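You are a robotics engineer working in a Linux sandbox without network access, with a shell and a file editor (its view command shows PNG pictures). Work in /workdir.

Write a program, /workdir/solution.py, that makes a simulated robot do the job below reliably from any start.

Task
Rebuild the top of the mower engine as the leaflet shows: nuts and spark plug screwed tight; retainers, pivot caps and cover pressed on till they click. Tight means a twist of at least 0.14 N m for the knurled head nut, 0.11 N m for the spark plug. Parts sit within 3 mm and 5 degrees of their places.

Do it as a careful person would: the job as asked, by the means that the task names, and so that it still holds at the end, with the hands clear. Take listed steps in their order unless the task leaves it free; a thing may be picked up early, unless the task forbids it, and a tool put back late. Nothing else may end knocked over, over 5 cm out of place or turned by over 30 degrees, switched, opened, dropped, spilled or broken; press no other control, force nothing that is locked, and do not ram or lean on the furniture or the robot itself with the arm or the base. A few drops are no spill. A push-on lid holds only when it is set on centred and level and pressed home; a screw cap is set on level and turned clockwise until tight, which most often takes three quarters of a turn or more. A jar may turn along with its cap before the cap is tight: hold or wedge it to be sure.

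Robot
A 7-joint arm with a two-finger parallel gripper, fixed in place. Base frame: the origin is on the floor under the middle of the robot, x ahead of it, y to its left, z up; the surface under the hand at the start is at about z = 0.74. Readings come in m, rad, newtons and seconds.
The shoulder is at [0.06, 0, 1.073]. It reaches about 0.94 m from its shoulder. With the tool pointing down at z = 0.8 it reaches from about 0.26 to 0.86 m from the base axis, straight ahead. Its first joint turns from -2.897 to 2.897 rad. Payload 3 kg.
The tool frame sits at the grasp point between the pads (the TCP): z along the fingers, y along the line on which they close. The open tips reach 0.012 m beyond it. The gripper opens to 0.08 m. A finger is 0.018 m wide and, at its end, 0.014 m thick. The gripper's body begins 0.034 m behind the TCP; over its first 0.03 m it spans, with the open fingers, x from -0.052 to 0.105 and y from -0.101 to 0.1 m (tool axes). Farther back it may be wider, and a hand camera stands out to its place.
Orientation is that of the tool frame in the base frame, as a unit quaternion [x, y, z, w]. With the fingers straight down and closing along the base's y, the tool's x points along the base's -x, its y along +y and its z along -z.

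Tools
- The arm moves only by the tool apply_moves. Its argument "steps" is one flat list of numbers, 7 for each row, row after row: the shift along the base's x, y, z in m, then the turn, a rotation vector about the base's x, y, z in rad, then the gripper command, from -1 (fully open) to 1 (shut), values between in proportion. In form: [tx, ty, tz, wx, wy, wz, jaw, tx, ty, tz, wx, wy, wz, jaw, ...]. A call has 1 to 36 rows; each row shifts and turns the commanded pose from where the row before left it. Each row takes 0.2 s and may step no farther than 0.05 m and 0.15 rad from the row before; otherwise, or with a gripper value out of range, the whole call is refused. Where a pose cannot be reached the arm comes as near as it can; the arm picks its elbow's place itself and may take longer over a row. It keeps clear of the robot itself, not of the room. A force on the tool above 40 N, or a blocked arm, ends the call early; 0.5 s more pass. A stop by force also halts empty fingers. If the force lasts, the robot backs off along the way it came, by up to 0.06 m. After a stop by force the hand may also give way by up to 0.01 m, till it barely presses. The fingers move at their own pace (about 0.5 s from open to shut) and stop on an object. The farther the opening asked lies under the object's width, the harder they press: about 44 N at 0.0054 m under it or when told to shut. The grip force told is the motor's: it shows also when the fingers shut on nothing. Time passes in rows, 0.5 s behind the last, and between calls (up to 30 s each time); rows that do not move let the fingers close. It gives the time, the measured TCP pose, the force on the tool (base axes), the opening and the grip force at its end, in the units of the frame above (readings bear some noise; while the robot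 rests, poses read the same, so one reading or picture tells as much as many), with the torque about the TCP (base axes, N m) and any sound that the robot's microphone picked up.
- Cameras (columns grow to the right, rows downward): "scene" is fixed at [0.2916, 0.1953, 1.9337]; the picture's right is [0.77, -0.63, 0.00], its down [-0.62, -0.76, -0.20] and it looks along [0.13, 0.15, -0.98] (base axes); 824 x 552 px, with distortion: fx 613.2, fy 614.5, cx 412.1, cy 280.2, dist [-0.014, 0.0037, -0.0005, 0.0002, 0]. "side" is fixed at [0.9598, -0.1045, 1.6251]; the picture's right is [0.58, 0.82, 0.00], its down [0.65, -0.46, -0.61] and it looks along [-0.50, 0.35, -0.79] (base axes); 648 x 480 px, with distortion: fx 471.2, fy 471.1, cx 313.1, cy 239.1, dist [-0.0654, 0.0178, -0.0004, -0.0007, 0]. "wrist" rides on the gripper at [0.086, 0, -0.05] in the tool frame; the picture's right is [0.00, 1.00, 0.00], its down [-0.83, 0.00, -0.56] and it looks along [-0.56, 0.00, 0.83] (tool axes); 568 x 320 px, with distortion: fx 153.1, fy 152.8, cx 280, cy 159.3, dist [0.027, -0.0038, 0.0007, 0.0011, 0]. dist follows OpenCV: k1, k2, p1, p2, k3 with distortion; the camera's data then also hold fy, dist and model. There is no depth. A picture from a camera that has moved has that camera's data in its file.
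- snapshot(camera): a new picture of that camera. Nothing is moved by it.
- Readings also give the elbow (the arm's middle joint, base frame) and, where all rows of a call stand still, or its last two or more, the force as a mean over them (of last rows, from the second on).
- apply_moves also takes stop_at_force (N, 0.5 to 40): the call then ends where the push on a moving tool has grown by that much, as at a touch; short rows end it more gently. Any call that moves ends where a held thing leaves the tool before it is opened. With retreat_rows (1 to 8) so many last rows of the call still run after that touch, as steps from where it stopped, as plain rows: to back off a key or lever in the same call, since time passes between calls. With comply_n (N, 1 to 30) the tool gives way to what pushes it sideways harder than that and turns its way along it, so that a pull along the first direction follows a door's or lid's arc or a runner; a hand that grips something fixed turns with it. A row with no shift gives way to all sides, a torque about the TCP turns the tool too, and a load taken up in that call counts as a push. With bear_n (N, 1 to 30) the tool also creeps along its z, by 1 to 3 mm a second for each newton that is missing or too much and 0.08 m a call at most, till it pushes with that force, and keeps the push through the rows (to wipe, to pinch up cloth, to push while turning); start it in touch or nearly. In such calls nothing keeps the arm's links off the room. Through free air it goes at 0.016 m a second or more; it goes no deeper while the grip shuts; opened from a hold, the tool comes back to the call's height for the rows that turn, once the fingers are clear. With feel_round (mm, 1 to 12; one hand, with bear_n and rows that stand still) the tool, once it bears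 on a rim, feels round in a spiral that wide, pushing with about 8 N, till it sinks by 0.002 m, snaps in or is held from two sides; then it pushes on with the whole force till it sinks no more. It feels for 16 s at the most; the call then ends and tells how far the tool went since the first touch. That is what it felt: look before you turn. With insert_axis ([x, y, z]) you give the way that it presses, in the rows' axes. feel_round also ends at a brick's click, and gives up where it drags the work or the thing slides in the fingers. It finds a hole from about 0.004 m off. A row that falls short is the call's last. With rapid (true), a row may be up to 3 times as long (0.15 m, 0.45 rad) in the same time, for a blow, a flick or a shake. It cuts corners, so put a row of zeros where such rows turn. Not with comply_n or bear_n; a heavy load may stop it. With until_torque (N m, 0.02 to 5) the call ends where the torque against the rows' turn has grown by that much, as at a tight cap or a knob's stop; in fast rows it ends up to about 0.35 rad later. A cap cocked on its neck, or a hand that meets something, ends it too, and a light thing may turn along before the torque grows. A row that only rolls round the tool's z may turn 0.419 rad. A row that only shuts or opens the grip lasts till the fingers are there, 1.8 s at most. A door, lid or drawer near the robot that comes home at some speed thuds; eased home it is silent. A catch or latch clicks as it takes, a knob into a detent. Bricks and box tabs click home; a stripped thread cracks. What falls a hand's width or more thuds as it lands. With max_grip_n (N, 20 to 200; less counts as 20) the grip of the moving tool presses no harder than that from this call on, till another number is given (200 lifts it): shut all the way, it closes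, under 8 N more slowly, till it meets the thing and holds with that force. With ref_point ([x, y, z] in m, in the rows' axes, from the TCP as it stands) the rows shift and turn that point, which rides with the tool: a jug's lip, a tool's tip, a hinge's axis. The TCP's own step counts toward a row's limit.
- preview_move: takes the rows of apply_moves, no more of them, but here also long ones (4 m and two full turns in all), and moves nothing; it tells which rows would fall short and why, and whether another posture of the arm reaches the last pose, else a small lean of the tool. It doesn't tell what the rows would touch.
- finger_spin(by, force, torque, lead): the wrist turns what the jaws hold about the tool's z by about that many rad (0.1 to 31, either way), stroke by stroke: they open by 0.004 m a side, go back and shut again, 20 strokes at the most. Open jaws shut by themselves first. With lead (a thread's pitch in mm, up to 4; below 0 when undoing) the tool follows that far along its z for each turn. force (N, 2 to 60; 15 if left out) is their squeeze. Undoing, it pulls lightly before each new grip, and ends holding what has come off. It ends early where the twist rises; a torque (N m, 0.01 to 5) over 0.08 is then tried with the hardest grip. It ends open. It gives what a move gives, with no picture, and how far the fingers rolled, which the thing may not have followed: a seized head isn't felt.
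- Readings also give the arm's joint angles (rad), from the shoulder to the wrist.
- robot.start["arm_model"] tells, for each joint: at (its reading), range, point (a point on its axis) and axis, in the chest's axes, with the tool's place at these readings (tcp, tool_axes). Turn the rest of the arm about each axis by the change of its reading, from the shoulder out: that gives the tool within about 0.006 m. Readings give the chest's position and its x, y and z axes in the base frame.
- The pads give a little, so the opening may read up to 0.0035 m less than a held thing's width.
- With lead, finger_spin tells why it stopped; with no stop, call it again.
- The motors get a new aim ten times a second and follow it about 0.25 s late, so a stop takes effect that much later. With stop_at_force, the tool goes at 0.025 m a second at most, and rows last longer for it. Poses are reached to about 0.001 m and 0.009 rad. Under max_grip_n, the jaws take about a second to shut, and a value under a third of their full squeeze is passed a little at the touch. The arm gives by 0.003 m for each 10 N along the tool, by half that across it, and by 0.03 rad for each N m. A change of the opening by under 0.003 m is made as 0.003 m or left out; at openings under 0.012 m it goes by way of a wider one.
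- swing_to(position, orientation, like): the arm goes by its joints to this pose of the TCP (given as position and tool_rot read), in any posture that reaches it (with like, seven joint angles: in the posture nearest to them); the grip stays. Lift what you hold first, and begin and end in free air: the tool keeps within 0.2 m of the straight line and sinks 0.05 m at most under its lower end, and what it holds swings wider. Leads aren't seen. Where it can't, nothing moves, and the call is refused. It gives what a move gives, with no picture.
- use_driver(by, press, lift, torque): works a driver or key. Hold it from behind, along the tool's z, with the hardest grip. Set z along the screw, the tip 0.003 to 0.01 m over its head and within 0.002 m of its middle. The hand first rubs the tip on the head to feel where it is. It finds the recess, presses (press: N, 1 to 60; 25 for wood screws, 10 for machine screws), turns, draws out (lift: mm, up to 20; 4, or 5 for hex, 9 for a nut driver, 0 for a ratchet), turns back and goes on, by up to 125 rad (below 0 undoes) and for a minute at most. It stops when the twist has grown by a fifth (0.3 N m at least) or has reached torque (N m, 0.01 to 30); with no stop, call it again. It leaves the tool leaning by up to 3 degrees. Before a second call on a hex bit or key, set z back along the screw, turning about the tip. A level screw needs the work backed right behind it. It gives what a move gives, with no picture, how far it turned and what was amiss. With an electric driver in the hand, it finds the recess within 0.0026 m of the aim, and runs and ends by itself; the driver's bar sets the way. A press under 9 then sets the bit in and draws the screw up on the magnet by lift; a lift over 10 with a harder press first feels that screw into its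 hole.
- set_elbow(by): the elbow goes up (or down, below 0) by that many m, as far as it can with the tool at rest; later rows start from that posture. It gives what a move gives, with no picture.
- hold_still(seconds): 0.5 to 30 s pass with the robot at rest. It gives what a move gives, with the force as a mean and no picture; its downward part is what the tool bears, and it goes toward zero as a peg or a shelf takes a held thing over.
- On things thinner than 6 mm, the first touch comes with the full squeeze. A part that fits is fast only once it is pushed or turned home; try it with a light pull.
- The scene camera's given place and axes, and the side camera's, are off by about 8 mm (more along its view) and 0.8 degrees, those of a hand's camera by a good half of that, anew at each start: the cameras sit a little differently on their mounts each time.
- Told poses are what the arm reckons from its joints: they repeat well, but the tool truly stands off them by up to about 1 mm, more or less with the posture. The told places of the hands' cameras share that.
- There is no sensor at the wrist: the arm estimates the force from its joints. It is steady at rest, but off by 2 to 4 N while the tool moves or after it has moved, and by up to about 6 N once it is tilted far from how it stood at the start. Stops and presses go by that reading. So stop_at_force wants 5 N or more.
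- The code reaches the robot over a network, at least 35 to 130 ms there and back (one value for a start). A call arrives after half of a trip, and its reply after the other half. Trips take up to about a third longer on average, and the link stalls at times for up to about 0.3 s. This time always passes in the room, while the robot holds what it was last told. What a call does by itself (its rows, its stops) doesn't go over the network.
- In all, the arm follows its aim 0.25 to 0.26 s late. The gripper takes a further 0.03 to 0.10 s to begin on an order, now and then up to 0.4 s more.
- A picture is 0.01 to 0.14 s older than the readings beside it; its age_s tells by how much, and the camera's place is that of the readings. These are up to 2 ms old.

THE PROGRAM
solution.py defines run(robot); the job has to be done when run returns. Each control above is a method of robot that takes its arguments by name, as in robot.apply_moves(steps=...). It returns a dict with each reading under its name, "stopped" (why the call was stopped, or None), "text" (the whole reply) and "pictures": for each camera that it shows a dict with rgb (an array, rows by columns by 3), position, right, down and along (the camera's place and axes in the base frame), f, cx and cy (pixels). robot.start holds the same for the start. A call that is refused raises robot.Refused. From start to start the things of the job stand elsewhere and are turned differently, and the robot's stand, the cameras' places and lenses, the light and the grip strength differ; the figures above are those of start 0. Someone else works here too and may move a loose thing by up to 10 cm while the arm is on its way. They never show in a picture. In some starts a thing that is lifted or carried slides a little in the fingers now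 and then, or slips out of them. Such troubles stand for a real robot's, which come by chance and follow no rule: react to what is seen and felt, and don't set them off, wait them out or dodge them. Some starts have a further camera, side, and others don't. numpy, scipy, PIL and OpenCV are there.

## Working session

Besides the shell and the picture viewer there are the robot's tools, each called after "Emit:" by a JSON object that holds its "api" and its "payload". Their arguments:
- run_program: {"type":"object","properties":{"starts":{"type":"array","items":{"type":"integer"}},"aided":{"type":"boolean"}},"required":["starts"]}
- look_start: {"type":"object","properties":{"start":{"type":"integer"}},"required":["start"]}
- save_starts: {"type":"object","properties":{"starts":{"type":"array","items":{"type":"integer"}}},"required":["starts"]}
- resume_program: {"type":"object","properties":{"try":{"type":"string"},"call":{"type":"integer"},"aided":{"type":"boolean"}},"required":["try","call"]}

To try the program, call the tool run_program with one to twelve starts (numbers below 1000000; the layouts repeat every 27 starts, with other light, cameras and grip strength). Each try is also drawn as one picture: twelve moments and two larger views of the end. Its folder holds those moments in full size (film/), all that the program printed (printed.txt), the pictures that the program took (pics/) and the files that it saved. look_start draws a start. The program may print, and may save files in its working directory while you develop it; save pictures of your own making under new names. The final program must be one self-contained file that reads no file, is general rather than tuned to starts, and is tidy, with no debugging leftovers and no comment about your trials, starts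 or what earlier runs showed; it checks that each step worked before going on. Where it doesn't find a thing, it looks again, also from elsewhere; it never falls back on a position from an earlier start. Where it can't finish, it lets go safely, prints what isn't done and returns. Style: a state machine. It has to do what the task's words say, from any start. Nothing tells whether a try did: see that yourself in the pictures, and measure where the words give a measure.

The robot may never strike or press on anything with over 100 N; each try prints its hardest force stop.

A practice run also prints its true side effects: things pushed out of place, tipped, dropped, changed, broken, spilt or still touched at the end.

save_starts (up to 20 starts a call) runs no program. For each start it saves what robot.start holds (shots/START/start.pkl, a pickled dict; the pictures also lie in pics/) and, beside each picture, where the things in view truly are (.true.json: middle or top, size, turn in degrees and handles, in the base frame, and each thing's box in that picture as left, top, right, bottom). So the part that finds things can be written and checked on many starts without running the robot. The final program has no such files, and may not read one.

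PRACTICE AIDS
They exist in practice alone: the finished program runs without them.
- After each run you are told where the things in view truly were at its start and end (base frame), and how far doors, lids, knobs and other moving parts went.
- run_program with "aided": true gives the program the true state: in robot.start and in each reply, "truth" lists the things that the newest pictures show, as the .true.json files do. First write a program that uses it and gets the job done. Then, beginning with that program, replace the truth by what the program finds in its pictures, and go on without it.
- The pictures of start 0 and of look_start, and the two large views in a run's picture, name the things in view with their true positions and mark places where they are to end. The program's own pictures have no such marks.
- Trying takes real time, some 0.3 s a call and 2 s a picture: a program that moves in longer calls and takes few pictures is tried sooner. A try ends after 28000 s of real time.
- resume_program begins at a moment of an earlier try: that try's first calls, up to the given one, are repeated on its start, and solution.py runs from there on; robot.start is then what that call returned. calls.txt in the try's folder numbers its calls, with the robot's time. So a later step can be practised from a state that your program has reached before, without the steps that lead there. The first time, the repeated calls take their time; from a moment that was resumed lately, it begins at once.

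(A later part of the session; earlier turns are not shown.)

```bash
cd /workdir && ls -la . src dev && cat src/a_base.py src/b_kin.py
```

```text
.:
total 44
drwxr-xr-x  9 agent agent 4096 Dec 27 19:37 .
drwxr-xr-x 22 root  root  4096 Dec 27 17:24 ..
drwxr-xr-x  3 agent agent 4096 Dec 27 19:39 dev
drwxr-xr-x  2 agent agent 4096 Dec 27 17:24 pics
drwxr-xr-x 51 agent agent 4096 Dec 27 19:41 runs
drwxr-xr-x 42 agent agent 4096 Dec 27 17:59 shots
-rw-r--r--  1 agent agent 1386 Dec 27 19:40 solution.py
drwxr-xr-x  2 agent agent 4096 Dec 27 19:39 src
drwxr-xr-x  3 agent agent 4096 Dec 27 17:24 start0
drwxr-xr-x  2 agent agent 4096 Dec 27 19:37 tmp

dev:
total 48
drwxr-xr-x 3 agent agent 4096 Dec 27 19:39 .
drwxr-xr-x 9 agent agent 4096 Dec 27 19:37 ..
drwxr-xr-x 2 agent agent 4096 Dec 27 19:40 __pycache__
-rw-r--r-- 1 agent agent 1455 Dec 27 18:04 base0.py
-rw-r--r-- 1 agent agent 6211 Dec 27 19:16 exp.py
-rw-r--r-- 1 agent agent 5119 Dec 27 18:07 fit.py
-rw-r--r-- 1 agent agent 1342 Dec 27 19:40 lib.py
-rw-r--r-- 1 agent agent  988 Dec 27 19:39 rec.py
-rw-r--r-- 1 agent agent 1063 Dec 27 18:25 show.py
-rw-r--r-- 1 agent agent 2258 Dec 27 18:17 u.py

src:
total 52
drwxr-xr-x 2 agent agent 4096 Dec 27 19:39 .
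drwxr-xr-x 9 agent agent 4096 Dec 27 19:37 ..
-rw-r--r-- 1 agent agent 2970 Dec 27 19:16 a_base.py
-rw-r--r-- 1 agent agent 7841 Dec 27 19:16 b_kin.py
-rw-r--r-- 1 agent agent 5347 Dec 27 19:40 c_view.py
-rw-r--r-- 1 agent agent 9344 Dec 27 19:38 d_fit.py
-rw-r--r-- 1 agent agent 1992 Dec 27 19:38 e_parts.py
-rw-r--r-- 1 agent agent 4873 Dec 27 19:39 h_arm.py
"""Rebuilds the top of a mower engine: gasket, head, nuts, plug, valve gear and cover.

Lengths are metres in the robot's base frame, except for the drawings of the parts and of the
hand, which are in millimetres. The engine's frame has its origin in the middle of the bore, +y
toward the push rod holes and +z up; the gasket and the head use the same frame.
"""
import itertools
from dataclasses import dataclass, field

import cv2
import numpy as np
from scipy import ndimage
from scipy.spatial.transform import Rotation

MM = 1e-3
DEG = np.pi / 180
UP = np.array([0.0, 0.0, 1.0])


class Trouble(Exception):
    """A step did not work; the state machine decides what comes next."""


# ------------------------------------------------------------------------------------------------
# Poses
# ------------------------------------------------------------------------------------------------

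def turn(axis, angle):
    return Rotation.from_rotvec(np.multiply(axis, angle)).as_matrix()


def rotvec(matrix):
    return Rotation.from_matrix(matrix).as_rotvec()


def wrap(angle, period=2 * np.pi):
    return (angle + period / 2) % period - period / 2


def unit(v):
    return np.asarray(v, float) / (np.linalg.norm(v, axis=-1, keepdims=True) + 1e-12)


def heading(angle):
    return np.array([np.cos(angle), np.sin(angle), 0.0])


def pointing(yaw, pitch=0.0):
    """Tool axes with the camera looking toward yaw and the fingers leant that way by pitch."""
    return turn(UP, yaw) @ turn([0, -1, 0], pitch) @ np.diag([-1.0, 1.0, -1.0])


class Pose:
    """A place p and axes R; pose(x, y, z) is the point with these local millimetres."""

    def __init__(self, p, R=np.eye(3)):
        self.p, self.R = np.array(p, float), np.array(R, float)

    @staticmethod
    def flat(x, y, z, yaw=0.0):
        return Pose([x, y, z], turn(UP, yaw))

    @property
    def yaw(self):
        return np.arctan2(self.R[1, 0] - self.R[0, 1], self.R[0, 0] + self.R[1, 1])

    @property
    def tilt(self):
        return np.arccos(np.clip(self.R[2, 2], -1, 1))

    def __call__(self, x=0.0, y=0.0, z=0.0):
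        return self.p + self.R @ [x, y, z] * MM

    def __matmul__(self, other):
        return Pose(self.p + self.R @ other.p, self.R @ other.R)

    def inverse(self):
        return Pose(-self.R.T @ self.p, self.R.T)

    def points(self, local):
        return self.p + np.asarray(local) @ self.R.T * MM

    def local(self, points):
        return (np.asarray(points) - self.p) @ self.R / MM

    def shifted(self, shift):
        return Pose(self.p + shift, self.R)

    def raised(self, millimetres):
        return self.shifted(UP * millimetres * MM)

    def moved(self, x=0.0, y=0.0, z=0.0, yaw=0.0):
        return Pose(self(x, y, z), self.R @ turn(UP, yaw))

    def level(self):
        return Pose(self.p, turn(UP, self.yaw))


def apart(a, b):
    """Horizontal distance in millimetres."""
    return float(np.linalg.norm((np.asarray(a) - b)[:2])) / MM


# ------------------------------------------------------------------------------------------------
# The arm's shape and its joints
# ------------------------------------------------------------------------------------------------

def lattice(xs, ys, zs, radius):
    return np.array([(x, y, z, radius) for x in xs for y in ys for z in zs], float)


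# Balls (x, y, z, radius) in the tool frame. FINGER is the +y finger with the jaws shut.
FINGER = np.vstack([lattice((-9, 0, 9), (0, 7, 14), (12,), 0)]
                   + [lattice((-4.5, 4.5), (4.5, thick - 4.5), (z,), 4.6) for z, thick in
                      ((7, 14), (1, 14.5), (-5, 16), (-12, 19), (-19, 22), (-26, 25), (-32, 27))])
HAND = np.vstack([lattice(np.linspace(-22, 22, 5), np.linspace(-100, 100, 21), (-35,), 1),
                  lattice((-14, 14), np.linspace(-88, 88, 9), (-52, -76), 16),
                  lattice((0,), np.linspace(-70, 70, 7), (-98,), 33),
                  lattice((-42,), (-12, 0, 12), (-50, -65, -80), 12),
                  lattice((-52,), (-22, 0, 22), (-40,), 0),
                  lattice((93,), (0,), (-61,), 24), lattice((45, 70), (-8, 8), (-72, -95), 20),
                  lattice((0,), (0,), (-140, -175, -210, -245), 49)])
# Balls along the forearm (toward the wrist, along the wrist's hinge, radius) from the wrist.
FOREARM = np.array([(-384, 0, 62), (-340, 0, 60), (-300, 0, 58), (-260, 0, 58), (-220, 8, 56),
                    (-185, 35, 46), (-150, 68, 38), (-115, 82, 38), (-80, 86, 40), (-45, 84, 46),
                    (0, 74, 56), (0, 35, 52), (0, -5, 54)], float)


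def hand_balls(gap):
    """The hand's balls at this opening, and the room that each wants around it."""
    finger = FINGER + [0, gap / 2, 0, 0]
    balls = np.vstack([finger, finger * [1, -1, 1, 1], HAND])
    return balls, np.r_[np.full(2 * len(finger), 2.0), np.full(len(HAND), 6.0)]


class Chain:
    """Forward and inverse kinematics from the robot's own description, for many poses at once."""

    ARM_ROOM = 12.0
    JOINT_ROOM = np.array([0.1, 0.1, 0.1, 0.1, 0.1, 0.1, 0.2])

    def __init__(self, start):
        model = start["arm_model"]
        chest = Pose(start["chest position"], np.transpose(start["chest axes"]))
        self.at = np.array(model["at"])
        self.low, self.high = np.transpose(model["range"])
        self.point = chest.points(np.array(model["point"]) / MM)
        self.axis = unit(np.array(model["axis"]) @ chest.R.T)
        self.tool = chest @ Pose(model["tcp"], Rotation.from_matrix(
            np.transpose(model["tool_axes"])).as_matrix())
        self.shoulder = self.point[1]
        self.cross = np.array([np.cross(np.eye(3), a) for a in self.axis])

    def azimuth(self, p):
        return np.arctan2(p[..., 1] - self.shoulder[1], p[..., 0] - self.shoulder[0])

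    def radius(self, p):
        return np.linalg.norm((p - self.shoulder)[..., :2], axis=-1)

    def forward(self, q):
        """Tool places, tool axes, joint points and joint axes for the postures q."""
        R, t = np.tile(np.eye(3), (len(q), 1, 1)), np.zeros((len(q), 3))
        points, axes = [], []
        for point, axis, K, angle in zip(self.point, self.axis, self.cross, (q - self.at).T):
            points.append(R @ point + t)
            axes.append(R @ axis)
            angle = angle[:, None, None]
            R = R @ (np.eye(3) + np.sin(angle) * K + (1 - np.cos(angle)) * (K @ K))
            t = points[-1] - R @ point
        return R @ self.tool.p + t, R @ self.tool.R, np.stack(points, 1), np.stack(axes, 1)

    def guess(self, p, R):
        """A plain elbow-up posture near each pose, with the last joint inside its range."""
        azimuth = self.azimuth(p - 0.2 * R[:, :, 2])
        q = np.tile([0.0, 0.4, 0.0, 1.8, 0.0, 0.94, 0.0], (len(p), 1))
        q[:, 0] = azimuth
        ahead = self.forward(q)[1]
        roll = np.arctan2(np.sum(R[:, :, 0] * ahead[:, :, 1] - R[:, :, 1] * ahead[:, :, 0], 1),
                          np.sum(R[:, :, 0] * ahead[:, :, 0] + R[:, :, 1] * ahead[:, :, 1], 1))
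        middle = (self.low[6] + self.high[6]) / 2
        q[:, 6] = middle + wrap(roll - middle)
        return q

    def solve(self, poses, swivel=None, seed=None):
        """Postures for these poses, and which are good; swivel leans the elbow's hinge."""
        p, R = np.array([pose.p for pose in poses]), np.array([pose.R for pose in poses])
        q = self.guess(p, R) if seed is None else np.broadcast_to(seed, (len(p), 7)).copy()
        if swivel is None:
            swivel = self.forward(q)[3][:, 3, 2]
        for _ in range(40):
            at, axes_now, points, axes = self.forward(q)
            error = np.c_[p - at, 0.3 * rotvec(R @ axes_now.transpose(0, 2, 1)),
                          0.1 * (swivel - axes[:, 3, 2])]
            if abs(error).max() < 2e-5:
                break
            lean = np.cross(axes, axes[:, 3:4])[:, :, 2:] * (np.arange(7) < 3)[:, None]
            J = np.concatenate([np.cross(axes, at[:, None] - points), 0.3 * axes, 0.1 * lean], 2)
            step = np.linalg.solve(J @ J.transpose(0, 2, 1) + 1e-4 * np.eye(7),
                                   J @ error[:, :, None])[:, :, 0]
            step /= np.maximum(1, abs(step).max(1, keepdims=True) / 0.4)
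            q = np.clip(q + step, self.low + self.JOINT_ROOM, self.high - self.JOINT_ROOM)
        return q, (abs(error[:, :6]).max(1) < 5e-4) & (q[:, 3] > 0.62)

    def arm_balls(self, q):
        """Centres (posture, ball, 3) and radii of balls that cover the forearm and the wrist."""
        _, _, points, axes = self.forward(q)
        wrist, along, hinge = points[:, 5, None], axes[:, 4, None], axes[:, 5, None]
        centres = wrist + (FOREARM[:, :1] * along + FOREARM[:, 1:2] * hinge) * MM
        elbow = points[:, 3, None] + np.array([[-55], [55]]) * axes[:, 3, None] * MM
        return np.concatenate([centres, elbow], 1), np.r_[FOREARM[:, 2], 62, 62]


# ------------------------------------------------------------------------------------------------
# Obstacles
# ------------------------------------------------------------------------------------------------

class Solid:
    """A box between two corners in a pose's frame, swollen sideways by a radius."""

    def __init__(self, pose, low, high, radius=0.0):
        low, high = np.array(low, float), np.array(high, float)
        self.pose = Pose(pose(*(low + high) / 2), pose.R)
        self.half, self.radius = (high - low) / 2, radius
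        self.reach = np.linalg.norm(self.half) + radius

    @staticmethod
    def post(pose, x, y, radius, bottom, top):
        return Solid(pose, (x, y, bottom), (x, y, top), radius)

    def distance(self, points):
        """Signed distance in millimetres."""
        d = abs(self.pose.local(points)) - self.half
        side = (np.hypot(np.maximum(d[..., 0], 0), np.maximum(d[..., 1], 0))
                + np.minimum(np.maximum(d[..., 0], d[..., 1]), 0) - self.radius)
        return (np.hypot(np.maximum(side, 0), np.maximum(d[..., 2], 0))
                + np.minimum(np.maximum(side, d[..., 2]), 0))


def room(solids, centres, radii, enough=40.0):
    """Least free space (mm, at most enough) between each set of balls and the solids."""
    least = np.full(len(centres), enough)
    low, high = centres.min((0, 1)), centres.max((0, 1))
    for solid in solids:
        nearest = np.clip(solid.pose.p, low, high)
        if np.linalg.norm(nearest - solid.pose.p) / MM < solid.reach + radii.max() + enough:
            least = np.minimum(least, (solid.distance(centres) - radii).min(1))
    return least


def hand_room(solids, poses, gap):
    """What is left of the free space round the hand at each pose, beyond the room it wants."""
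    balls, wanted = hand_balls(gap)
    return room(solids, np.array([pose.points(balls[:, :3]) for pose in poses]), balls[:, 3] + wanted)
```

```bash
cd /workdir && cat src/c_view.py src/d_fit.py src/e_parts.py
```

```text
# ------------------------------------------------------------------------------------------------
# Pictures
# ------------------------------------------------------------------------------------------------

class View:
    """One picture with its lens and place. mount is the camera's offset from its told place."""

    def __init__(self, picture, mount=None, hand=None, gap=80.0):
        self.rgb = np.asarray(picture["rgb"], np.float32)
        self.height, self.width = self.rgb.shape[:2]
        self.focal = np.array([picture["f"], picture.get("fy", picture["f"])])
        self.centre = np.array([picture["cx"], picture["cy"]])
        self.lens = np.array(picture.get("dist", np.zeros(5)), float)
        axes = np.transpose([picture[k] for k in ("right", "down", "along")])
        self.told = Pose(picture["position"], Rotation.from_matrix(axes).as_matrix())
        self.mount = np.zeros(6) if mount is None else mount
        self.hand, self.gap = hand, gap
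        self.widest = 1.08 * np.linalg.norm([self.width, self.height] / self.focal) / 2
        self.cache = {}

    @property
    def camera(self):
        return self.told @ Pose(self.mount[:3], turn(self.mount[3:], 1))

    def pixels(self, points, camera=None):
        """Where the points show; those outside the lens's field go far off the picture."""
        d = (camera or self.camera).local(points)
        xy = d[..., :2] / np.maximum(d[..., 2:], 1e-3)
        r = np.sum(xy * xy, -1, keepdims=True)
        outside = r > self.widest ** 2
        r = np.minimum(r, self.widest ** 2)
        k1, k2, p1, p2, k3 = self.lens
        bent = (xy * (1 + r * (k1 + r * (k2 + r * k3)) + 2 * xy[..., :1] * p2 + 2 * xy[..., 1:] * p1)
                + r * [p2, p1])
        return np.where(outside, np.clip(xy, -9, 9), bent) * self.focal + self.centre

    def rays(self, pixels):
        matrix = np.array([[self.focal[0], 0, self.centre[0]], [0, self.focal[1], self.centre[1]],
                           [0, 0, 1]])
        xy = cv2.undistortPoints(np.asarray(pixels, float).reshape(-1, 1, 2), matrix, self.lens)
        return unit(np.c_[xy[:, 0], np.ones(len(xy))] @ self.camera.R.T)

    def on_plane(self, pixels, z):
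        rays, eye = self.rays(pixels), self.camera.p
        return eye + rays * ((z - eye[2]) / np.minimum(rays[:, 2:], -1e-3))

    def sample(self, image, pixels, border=0.0):
        at = np.asarray(pixels, np.float32)
        flat = at.reshape(-1, at.shape[-2] if at.ndim > 2 else 1, 2)
        got = cv2.remap(image, flat, None, cv2.INTER_LINEAR, borderValue=(border,) * 4)
        return got.reshape(at.shape[:-1] + image.shape[2:])

    def paint(self, mask, points, value=0.0, grow=0):
        """Fills the outline of a convex set of points."""
        points = points[self.camera.local(points)[:, 2] > 5]
        if len(points) > 2:
            hull = cv2.convexHull(np.int32(self.pixels(points) * 16))
            cv2.fillConvexPoly(mask, hull, value, shift=4)
            if grow:
                cv2.polylines(mask, [hull], True, value, 2 * grow, shift=4)

    @property
    def open(self):
        """1 where the picture shows the room, 0 at its border and on the robot's own fingers."""
        if "open" not in self.cache:
            mask = np.zeros((self.height, self.width), np.float32)
            mask[3:-3, 3:-3] = 1
            if self.hand is not None:
                for side, piece in itertools.product((-1, 1), FINGER_OUTLINE):
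                    corners = (piece + [0, self.gap / 2, 0]) * [1, side, 1]
                    self.paint(mask, self.hand.points(corners), grow=1)
                mask[int(self.pixels(self.hand(24, 0, -34))[1]) - 6:] = 0
            self.cache["open"] = mask
        return self.cache["open"]

    @property
    def tint(self):
        """Redness, blueness and lightness as logarithms, zero for the table's wood."""
        if "tint" not in self.cache:
            r, g, b = np.moveaxis(np.log(self.rgb + 6), 2, 0)
            tint = np.dstack([r - g, b - g, (r + g) / 2])
            wood = (tint[..., 0] > 0.08) & (tint[..., 0] < 0.45) & (tint[..., 1] < -0.33)
            base = np.median(tint[wood], axis=0) if wood.mean() > 0.02 else (0.22, -0.6, 5.1)
            self.cache["tint"] = (tint - base).astype(np.float32)
        return self.cache["tint"]


def box_points(low, high):
    return np.array(list(itertools.product(*zip(low, high))), float)


FINGER_OUTLINE = [box_points((-9.5, 0, -7), (9.5, 14.5, 12.5)),
                  np.vstack([box_points((-10, 7, -7), (10, 15, -6)),
                             box_points((-11, 12, -36), (11, 28, -34))])]


class Sheet:
    """A square grid of points on a level plane, on which pictures are laid out from above."""

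    def __init__(self, middle, half, step):
        self.middle, self.step = np.array(middle, float), step
        self.size = 2 * int(half / step) + 1
        self.points = self.point(*np.indices((self.size, self.size)))

    def point(self, i, j):
        offset = np.stack(np.broadcast_arrays(i - self.size // 2, j - self.size // 2, 0), -1)
        return self.middle + offset * self.step * MM

    def cell(self, points):
        return (np.asarray(points) - self.middle)[..., :2] / (self.step * MM) + self.size // 2

    def lay(self, view, image):
        return view.sample(image, view.pixels(self.points))


# ------------------------------------------------------------------------------------------------
# Fitting a drawing to pictures. A drawing is a function of the eye's place in the part's frame. It
# gives rows of point, outward direction, tangent and sign (+1: lighter outside, 0: any contrast).
# ------------------------------------------------------------------------------------------------

def edge_rows(points, outward, tangent, sign):
    points = np.atleast_2d(points)
    return np.column_stack([points, np.broadcast_to(outward, points.shape),
                            np.broadcast_to(tangent, points.shape), np.full(len(points), sign)])


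def ring(x, y, z, radius, count=24):
    angle = np.arange(count) * 2 * np.pi / count
    return np.c_[x + radius * np.cos(angle), y + radius * np.sin(angle), np.full(count, z)]


def circle(x, y, z, radius, count, sign):
    outward = ring(0, 0, 0, 1, count)
    return edge_rows(ring(x, y, z, radius, count), outward, np.cross(UP, outward), sign)


def line(a, b, outward, count, sign):
    share = (np.arange(count)[:, None] + 0.5) / count
    return edge_rows(a + share * np.subtract(b, a), outward, unit(np.subtract(b, a)), sign)


def frame(x0, x1, y0, y1, z, corner, count, sign=0):
    """The straight parts of a rectangle's outline."""
    return np.vstack([line((x0 + corner, y0, z), (x1 - corner, y0, z), (0, -1, 0), count, sign),
                      line((x0 + corner, y1, z), (x1 - corner, y1, z), (0, 1, 0), count, sign),
                      line((x0, y0 + corner, z), (x0, y1 - corner, z), (-1, 0, 0), count, sign),
                      line((x1, y0 + corner, z), (x1, y1 - corner, z), (1, 0, 0), count, sign)])


def flanks(x, y, radius, bottom, top, eye, count):
    """The two side edges of an upright cylinder."""
    toward = np.arctan2(eye[1] - y, eye[0] - x)
    spread = np.arccos(min(radius / np.hypot(eye[0] - x, eye[1] - y), 0.99))
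    return np.vstack([line((x, y, bottom) + radius * out, (x, y, top) + radius * out, out, count, 0)
                      for out in (heading(toward - spread), heading(toward + spread))])


def turned(*profile):
    """Points on a solid of revolution round z, from (radius, z) pairs."""
    return np.vstack([ring(0, 0, z, radius) for radius, z in profile])


def slab(x0, x1, y0, y1, z0, z1, corner):
    """Points on a box with rounded upright edges."""
    return np.vstack([ring(x, y, z, corner, 16) for x in (x0 + corner, x1 - corner)
                      for y in (y0 + corner, y1 - corner) for z in (z0, z1)])


def outline(bodies, eye, spacing, sign=0):
    """The silhouette of a union of convex bodies, each given as points."""
    ahead = unit(np.vstack(bodies).mean(0) - eye)
    across = unit(np.cross(ahead, np.eye(3)[np.argmin(abs(ahead))]))
    basis = np.c_[across, np.cross(ahead, across)]

    def flat(points):
        return np.float32(1000 * ((points - eye) @ basis) / ((points - eye) @ ahead)[:, None])

    hulls = [body[cv2.convexHull(flat(body), returnPoints=False)[:, 0]] for body in bodies]
    rows = []
    for hull in hulls:
        steps = np.roll(hull, -1, 0) - hull
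        ends = np.cumsum(np.linalg.norm(np.cross(steps, unit(hull - eye)), axis=1)) + 1e-9
        along = np.arange(spacing / 2, ends[-1], spacing)
        k = np.searchsorted(ends, along)
        points = hull[k] + steps[k] * (1 - (ends[k] - along) / np.diff(ends, prepend=0)[k])[:, None]
        outward = unit(np.cross(steps[k], points - eye))
        outward *= np.sign(np.sum(outward * (points - hull.mean(0)), 1))[:, None]
        free = np.ones(len(points), bool)
        for other in (flat(h) for h in hulls if h is not hull):
            free &= [cv2.pointPolygonTest(other, tuple(map(float, q)), False) < 0
                     for q in flat(points + 0.5 * outward)]
        rows.append(edge_rows(points, outward, unit(steps[k]), sign)[free])
    return np.vstack(rows)


def unhidden(rows, bodies, eye):
    """The rows that none of the convex bodies hides."""
    keep = np.ones(len(rows), bool)
    for body in bodies:
        ahead = unit(body.mean(0) - eye)
        across = unit(np.cross(ahead, np.eye(3)[np.argmin(abs(ahead))]))
        d = np.vstack([body, rows[:, :3]]) - eye
        depth = d @ ahead
        flat = np.float32(1000 * d @ np.c_[across, np.cross(ahead, across)] / depth[:, None])
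        hull = cv2.convexHull(flat[:len(body)])
        keep &= [cv2.pointPolygonTest(hull, tuple(map(float, q)), True) < -8
                 for q in flat[len(body):]]
    return rows[keep]


def edge_normals(view, pose, rows, camera=None):
    """Each row's pixel and the outward direction of its edge in the picture."""
    at, out, along = view.pixels(pose.points(np.stack(
        [rows[:, :3], rows[:, :3] + 0.1 * rows[:, 3:6], rows[:, :3] + 0.1 * rows[:, 6:9]])), camera)
    normal = unit((along - at)[:, ::-1] * [-1, 1])
    return at, normal * np.sign(np.sum((out - at) * normal, 1))[:, None]


def edge_strength(change, sign):
    return np.where(sign == 0, np.linalg.norm(change, axis=-1) / 1.73, change.mean(-1) * sign)


def find_edges(view, pose, rows, reach, camera):
    """The strongest edge within reach (pixels) of each row: pixel, normal and weight."""
    at, normal = edge_normals(view, pose, rows, camera)
    offsets = np.arange(-reach - 1.5, reach + 1.51, 0.25)
    probes = at[:, None] + offsets[:, None] * normal[:, None]
    profile = view.sample(view.rgb, probes)
    slope = ndimage.gaussian_filter1d(profile, 1.8, axis=1, order=1)[:, 5:-5] * 4
    strength = edge_strength(slope, rows[:, 9:]) * 100 / (profile.mean((1, 2))[:, None] + 30)
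    k = np.argmax(strength * (1 - 0.3 * (offsets[5:-5] / reach) ** 2), 1)
    k = np.clip(k, 1, strength.shape[1] - 2)
    a, b, c = (strength[np.arange(len(k)), k + i] for i in (-1, 0, 1))
    shift = offsets[5:-5][k] + 0.25 * np.clip(0.5 * (a - c) / np.minimum(a - 2 * b + c, -1e-6), -2, 2)
    seen = view.sample(view.open, probes[:, [5, len(offsets) // 2, -6]]).min(1) > 0.99
    found = seen & (b > 2) & (b > 0.97 * np.maximum(a, c))
    return at + normal * shift[:, None], normal, found * np.minimum(b / 9, 1), seen


def contrast(view, poses, rows):
    """How well the picture shows the drawing's edges at each of many poses, from 0 to 1."""
    sides = np.stack([rows[:, :3] - rows[:, 3:6] * 2.5, rows[:, :3] + rows[:, 3:6] * 2.5])
    at = view.pixels(np.array([pose.points(sides) for pose in poses]))
    inner, outer = np.moveaxis(view.sample(view.rgb, at), 1, 0)
    seen = view.sample(view.open, at).min(1)
    strength = edge_strength(outer - inner, rows[:, 9]) / ((outer + inner).mean(-1) / 2 + 30)
    return np.mean(np.clip(strength / 0.2, -0.5, 1) * seen, 1)


FLAT = (0.02, 0.02, 0, 0, 0, 0.3)
FLAT_ANY_HEIGHT = (0.02, 0.02, 0.02, 0, 0, 0.3)
FREE = (0.02, 0.02, 0.02, 0.2, 0.2, 0.3)
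ROUND = (0.02, 0.02, 0, 0, 0, 0)


@dataclass
class Fit:
    pose: Pose
    match: float    # share of the edges in sight that lie where the drawing has them
    seen: float     # share of the drawing that is in sight
    mount: np.ndarray


def fit(views, drawing, pose, freedom, reaches=(5, 3, 2, 1.5), axes=np.eye(3), calibrate=False):
    """Moves pose till the drawing lies on the pictures' edges.

    freedom is how far it is expected to shift along and turn about the given axes (0: not at
    all). With calibrate the offset of the camera on its mount is found along with it.
    """
    count = len(views)
    spread = np.r_[freedom, np.full(6, 0.01 * calibrate), np.tile(np.repeat([3e-4, 6e-4], 3), count)]
    spread = np.maximum(spread, 1e-8)
    x = np.zeros(len(spread))

    def placed(x):
        return Pose(pose.p + axes @ x[:3], turn(axes @ x[3:6], 1) @ pose.R)

    def camera(x, i):
        offset = views[i].mount + x[6:12] + x[12 + 6 * i:18 + 6 * i]
        return views[i].told @ Pose(offset[:3], turn(offset[3:], 1))

    def misses(x, i):
        at, normal = edges[i][:2]
        return np.sum((views[i].pixels(placed(x).points(rows[i][:, :3]), camera(x, i)) - at) * normal, 1)

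    for reach in reaches:
        rows = [drawing(placed(x).local(view.camera.p)) for view in views]
        edges = [find_edges(view, placed(x), rows[i], reach, camera(x, i))
                 for i, view in enumerate(views)]
        slopes = []
        for i in range(count):
            here, slope = misses(x, i), np.zeros((len(rows[i]), len(x)))
            for j in np.flatnonzero(spread[:6] > 1e-8).tolist() + list(range(6, 12)):
                slope[:, j] = (misses(x + 1e-6 * np.eye(len(x))[j], i) - here) / 1e-6
            slope[:, 12 + 6 * i:18 + 6 * i] = slope[:, 6:12]
            slopes.append(slope)
        slope, trust = np.vstack(slopes), np.concatenate([e[2] for e in edges])
        miss = np.concatenate([misses(x, i) for i in range(count)])
        for width in np.array([1, 0.7, 0.5, 0.35, 0.35]) * reach:
            weight = trust / (1 + (miss / width) ** 2) ** 2 / 0.35 ** 2
            step = -np.linalg.solve(slope.T @ (slope * weight[:, None]) + np.diag(spread ** -2.0),
                                    slope.T @ (weight * miss) + x / spread ** 2)
            x, miss = x + step, miss + slope @ step
    seen = np.concatenate([e[3] for e in edges])
    return Fit(placed(x), np.sum((abs(miss) < 0.7) & (trust > 0)) / max(seen.sum(), 1), seen.mean(),
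               views[0].mount + x[6:12])


# ------------------------------------------------------------------------------------------------
# The engine and its parts
# ------------------------------------------------------------------------------------------------

TABLE_GUESS = 0.74
DECK = 160.0        # the block's top face over the table
STUDS = [(-48, 33), (48, 33), (48, -33), (-48, -33)]
SIDES = (16, -16)   # x of the two valves, rocker posts and push rods


def deck_drawing(eye):
    return np.vstack([frame(-60, 60, -49, 69, 0, 12, 10), circle(0, 0, 0, 18.5, 20, 1)]
                     + [circle(x, 54, 0, 3.5, 8, 1) for x in SIDES]
                     + [flanks(x, y, 3.7, 8, 40, eye, 4) for x, y in STUDS])


def find_deck(view, table):
    """The pose of the block's top face, known by the dark disc of its piston, or None."""
    sheet = Sheet(np.r_[view.camera.p[:2], table + DECK * MM], 460, 2.0)
    tint, seen = sheet.lay(view, view.tint), sheet.lay(view, view.open)
    radius = np.hypot(*(np.indices((47, 47)) - 23)) * 2.0
    disc = np.float32(radius < 46)
    pattern = np.interp(radius, [17, 20, 31, 35], [-1.0, -0.55, -0.55, 0.0])
    pattern = np.float32((pattern - pattern[disc > 0].mean()) * disc)
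    disc /= disc.sum()

    def mean(image):
        return cv2.filter2D(image, -1, disc)

    light = tint[..., 2]
    score = cv2.filter2D(light, -1, pattern) / np.sqrt(
        (mean(light ** 2) - mean(light) ** 2 + 1e-3) * np.sum(pattern ** 2) * np.sum(disc > 0))
    score *= (mean(seen) > 0.99) & (mean(np.float32(tint[..., 1] > 0.2)) > 0.9)
    if score.max() < 0.6:
        return None
    middle = sheet.point(*np.unravel_index(score.argmax(), score.shape))
    poses = [Pose.flat(*middle, yaw * DEG) for yaw in range(0, 360, 3)]
    rows = np.vstack([frame(-60, 60, -49, 69, 0, 12, 10)] + [circle(x, 54, 0, 3.5, 8, 1) for x in SIDES])
    found = fit([view], deck_drawing, poses[np.argmax(contrast(view, poses, rows))], FLAT_ANY_HEIGHT)
    return found.pose if found.match > 0.5 else None
```

```bash
cd /workdir && cat src/h_arm.py dev/lib.py dev/rec.py solution.py
```

```text
# ------------------------------------------------------------------------------------------------
# Moving
# ------------------------------------------------------------------------------------------------

def between(a, b, step, angle):
    """Evenly spaced poses from a (left out) to b, at most step (mm) and angle apart."""
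    shift, twist = b.p - a.p, rotvec(b.R @ a.R.T)
    count = int(np.ceil(max(np.linalg.norm(shift) / (step * MM), np.linalg.norm(twist) / angle, 1e-6)))
    return [Pose(a.p + shift * k / count, turn(twist, k / count) @ a.R) for k in range(1, count + 1)]


class Arm:
    """The robot's controls in terms of poses and millimetres, and its latest readings."""

    SHUT = 0.0

    def __init__(self, robot):
        self.robot = robot
        self.chain = Chain(robot.start)
        self.mount = np.zeros(6)
        self.read(robot.start)
        self.aim, self.aim_known = self.pose, False
        self.opening = self.gap if robot.start["grip_force"] < 3 else self.SHUT
        self.eye = self.pose.inverse() @ View(robot.snapshot(camera="wrist")["pictures"]["wrist"]).told

    def read(self, reply):
        self.reply = reply
        self.pose = Pose(reply["position"], Rotation.from_quat(reply["tool_rot"]).as_matrix())
        self.joints = np.array(reply["joint angles"])
        self.gap = reply["finger_gap"] / MM
        self.force = np.array(reply.get("mean force", reply["ft_force"]))
        self.twist = reply["wrist_torque"][2]
        self.stopped = reply["stopped"]
        self.snapped = any(word in str(reply.get("heard", "")) for word in ("snap", "click"))

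    def send(self, stops, **options):
        """Runs one row for each (pose, opening); False if the robot stopped short."""
        for first in range(0, len(stops), 36):
            steps = []
            for pose, opening in stops[first:first + 36]:
                steps += [*(pose.p - self.aim.p), *rotvec(pose.R @ self.aim.R.T), 1 - opening / 40]
                self.aim, self.opening = pose, opening
            self.read(self.robot.apply_moves(steps=[float(v) for v in steps], **options))
            if self.stopped or "bear_n" in options:
                self.aim, self.aim_known = self.pose, False
            if self.stopped:
                return False
        return True

    def follow(self, poses, step=40.0, rest=2, **options):
        """Goes along straight lines through the poses; False if the robot stopped short."""
        rows, last = [], self.aim
        for pose in poses:
            rows += between(last, pose, step, 0.14)
            last = pose
        return self.send([(pose, self.opening) for pose in rows + [last] * rest], **options)

    def glide(self, *poses, step=40.0):
        """Goes through free air, and learns from the readings where the commanded pose stands."""
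        if not self.follow(poses, step):
            raise Trouble("the arm was stopped on its way")
        shift, twist = self.pose.p - self.aim.p, rotvec(self.pose.R @ self.aim.R.T)
        if np.linalg.norm(shift) > 20 * MM:
            self.aim = self.pose
            raise Trouble("the arm fell short of its goal")
        gain = 0.4 if self.aim_known and np.linalg.norm(shift) < 2 * MM else 1.0
        self.aim = Pose(self.aim.p + gain * shift, turn(twist, gain) @ self.aim.R)
        self.aim_known = True

    def settle(self, pose, step=40.0):
        """Glides to the pose and corrects what is left."""
        for _ in range(3):
            self.glide(pose, step=step)
            if (np.linalg.norm(self.pose.p - pose.p) < 0.55 * MM
                    and np.linalg.norm(rotvec(self.pose.R @ pose.R.T)) < 0.009):
                break

    def touch(self, pose, newtons=6.0, step=4.0):
        """Goes slowly toward the pose; True if it met something on the way."""
        return not self.follow([pose], step, stop_at_force=newtons)

    def swing(self, pose, joints):
        try:
            self.read(self.robot.swing_to(
                position=pose.p.tolist(), orientation=Rotation.from_matrix(pose.R).as_quat().tolist(),
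                like=joints.tolist()))
        except self.robot.Refused as refusal:
            raise Trouble(f"a swing was refused: {refusal}") from refusal
        self.aim, self.aim_known = self.pose, False
        if self.stopped:
            raise Trouble("a swing was stopped")

    def grip(self, opening, **options):
        self.send([(self.aim, float(np.clip(opening, 0, 80)))], **options)

    def look(self):
        picture = self.robot.snapshot(camera="wrist")["pictures"]["wrist"]
        return View(picture, self.mount, self.pose, self.gap)

    def viewpoint(self, target, yaw, pitch, distance):
        """The tool pose that has the target in the middle of the picture, distance (mm) away."""
        R = pointing(yaw, pitch)
        return Pose(target - R @ self.eye(0, 0, distance), R)


import glob,os,sys,pickle
sys.path.insert(0,'/workdir/dev')
_src=''.join(open(f).read() for f in sorted(glob.glob('/workdir/src/*.py')))
open('/workdir/tmp/_all.py','w').write(_src)
exec(compile(_src,'/workdir/tmp/_all.py','exec'))
from u import load,truth,grid
def handof(r): return Pose(r['position'],Rotation.from_quat(r['tool_rot']).as_matrix())
def u8(a): return np.clip(a,0,255).astype(np.uint8)
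def label(im,t,xy=(4,16),c=(255,255,0),s=.55): cv2.putText(im,str(t),tuple(int(v) for v in xy),0,s,c,1,cv2.LINE_AA); return im
from rec import views as rawviews
def getviews(run,tag=None,mount=None):
    return [View(p,mount,handof(r),r['finger_gap']*1000) for t,r,p in rawviews(run) if tag is None or t==tag]
def overlay(v,drawing,pose,half=90,size=400,c=(0,0,0)):
    cw=pose(*c); eye=v.camera.p; d=np.linalg.norm(cw-eye); az=(cw-eye)/d; ax=unit(v.camera.R[:,0]-az*(az@v.camera.R[:,0])); ay=np.cross(az,ax)
    a=(np.arange(size)-(size-1)/2)*2*half*MM/size; U,W=np.meshgrid(a,a)
    im=u8(cv2.remap(v.rgb,v.pixels(cw+U[...,None]*ax+W[...,None]*ay).astype(np.float32),None,cv2.INTER_CUBIC))
    if drawing:
        X=pose.points(drawing(pose.local(eye))[:,:3])-eye
        for q in np.stack([X@ax,X@ay],1)/(X@az)[:,None]*d*size/2/(half*MM)+(size-1)/2: cv2.circle(im,tuple(int(t*16) for t in q),14,(0,255,0),-1,cv2.LINE_AA,4)
    return im
import pickle,atexit
class Rec:
    """Wraps the robot, and keeps every picture with the readings beside it."""
    def __init__(s,robot):
        s.r=robot; s.start=robot.start; s.Refused=robot.Refused; s.last={k:v for k,v in robot.start.items() if k!='pictures'}; s.n=0; s.tag=''
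        s.f=open('views.pkl','wb'); s.count=0
    def __getattr__(s,name):
        f=getattr(s.r,name)
        def call(**kw):
            out=f(**kw); s.n+=1
            if name=='snapshot':
                pickle.dump((s.tag,dict(s.last,truth=out.get('truth'),call=s.n),dict(out['pictures'][kw['camera']])),s.f); s.f.flush(); s.count+=1
            else: s.last={k:v for k,v in out.items() if k not in('pictures','truth')}
            return out
        return call
def views(run):
    import glob
    d=sorted(glob.glob(f'/workdir/runs/{run}*'))[-1]; out=[]
    with open(d+'/views.pkl','rb') as f:
        while True:
            try: out.append(pickle.load(f))
            except EOFError: return out
import sys; sys.path.insert(0,'/workdir/dev')
from lib import *
from rec import Rec
import time
def run(robot):
    robot=Rec(robot); a=Arm(robot); ch=a.chain
    def go(poses):
        q,ok=ch.solve(poses,0.)
        if not ok.any(): print('none'); return False
        k=ok.argmax(); a.swing(poses[k],q[k]); a.glide(poses[k]); return True
    az0=ch.azimuth(a.pose.p); deck=None
    for d in (0,-50,50):
        az=az0+d*DEG; t=np.r_[ch.shoulder[:2],.74]+.52*heading(az)
        go([a.viewpoint(t,az,-30*DEG,520)]); robot.tag='over'; deck=find_deck(a.look(),.74)
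        if deck: break
    print(d,deck.p.round(3),round(deck.yaw/DEG,1))
    az=ch.azimuth(deck.p); robot.tag='cal'; V=[]
    for yaw,pitch,dist in ((0,-30,230),(-90,0,190),(0,0,165),(90,0,190),(180,-10,190)):
        if go([a.viewpoint(deck(0,10,0),az+yaw*DEG,p*DEG,dist) for p in (pitch,pitch+10,pitch+20)]): V.append(a.look())
    f=fit(V,deck_drawing,deck,FLAT_ANY_HEIGHT,(10,8,6,4,3,2,1.5),calibrate=True); print(f.pose.p.round(4),round(f.pose.yaw/DEG,2),round(f.match,2),(f.mount*1000).round(1))
    robot.tag='survey'
    a.glide(a.pose.raised(60))
    for x,y in ((0,170),(190,130),(380,20),(220,-100),(-150,-120),(-380,0),(-200,110)):
        t=deck(x,y,-160); az=ch.azimuth(t)
        c=[a.viewpoint(t-k*.03*heading(az),az+yaw*DEG,-34*DEG,410) for k in range(10) for yaw in (0,180)]
        if go(c): a.look()
```

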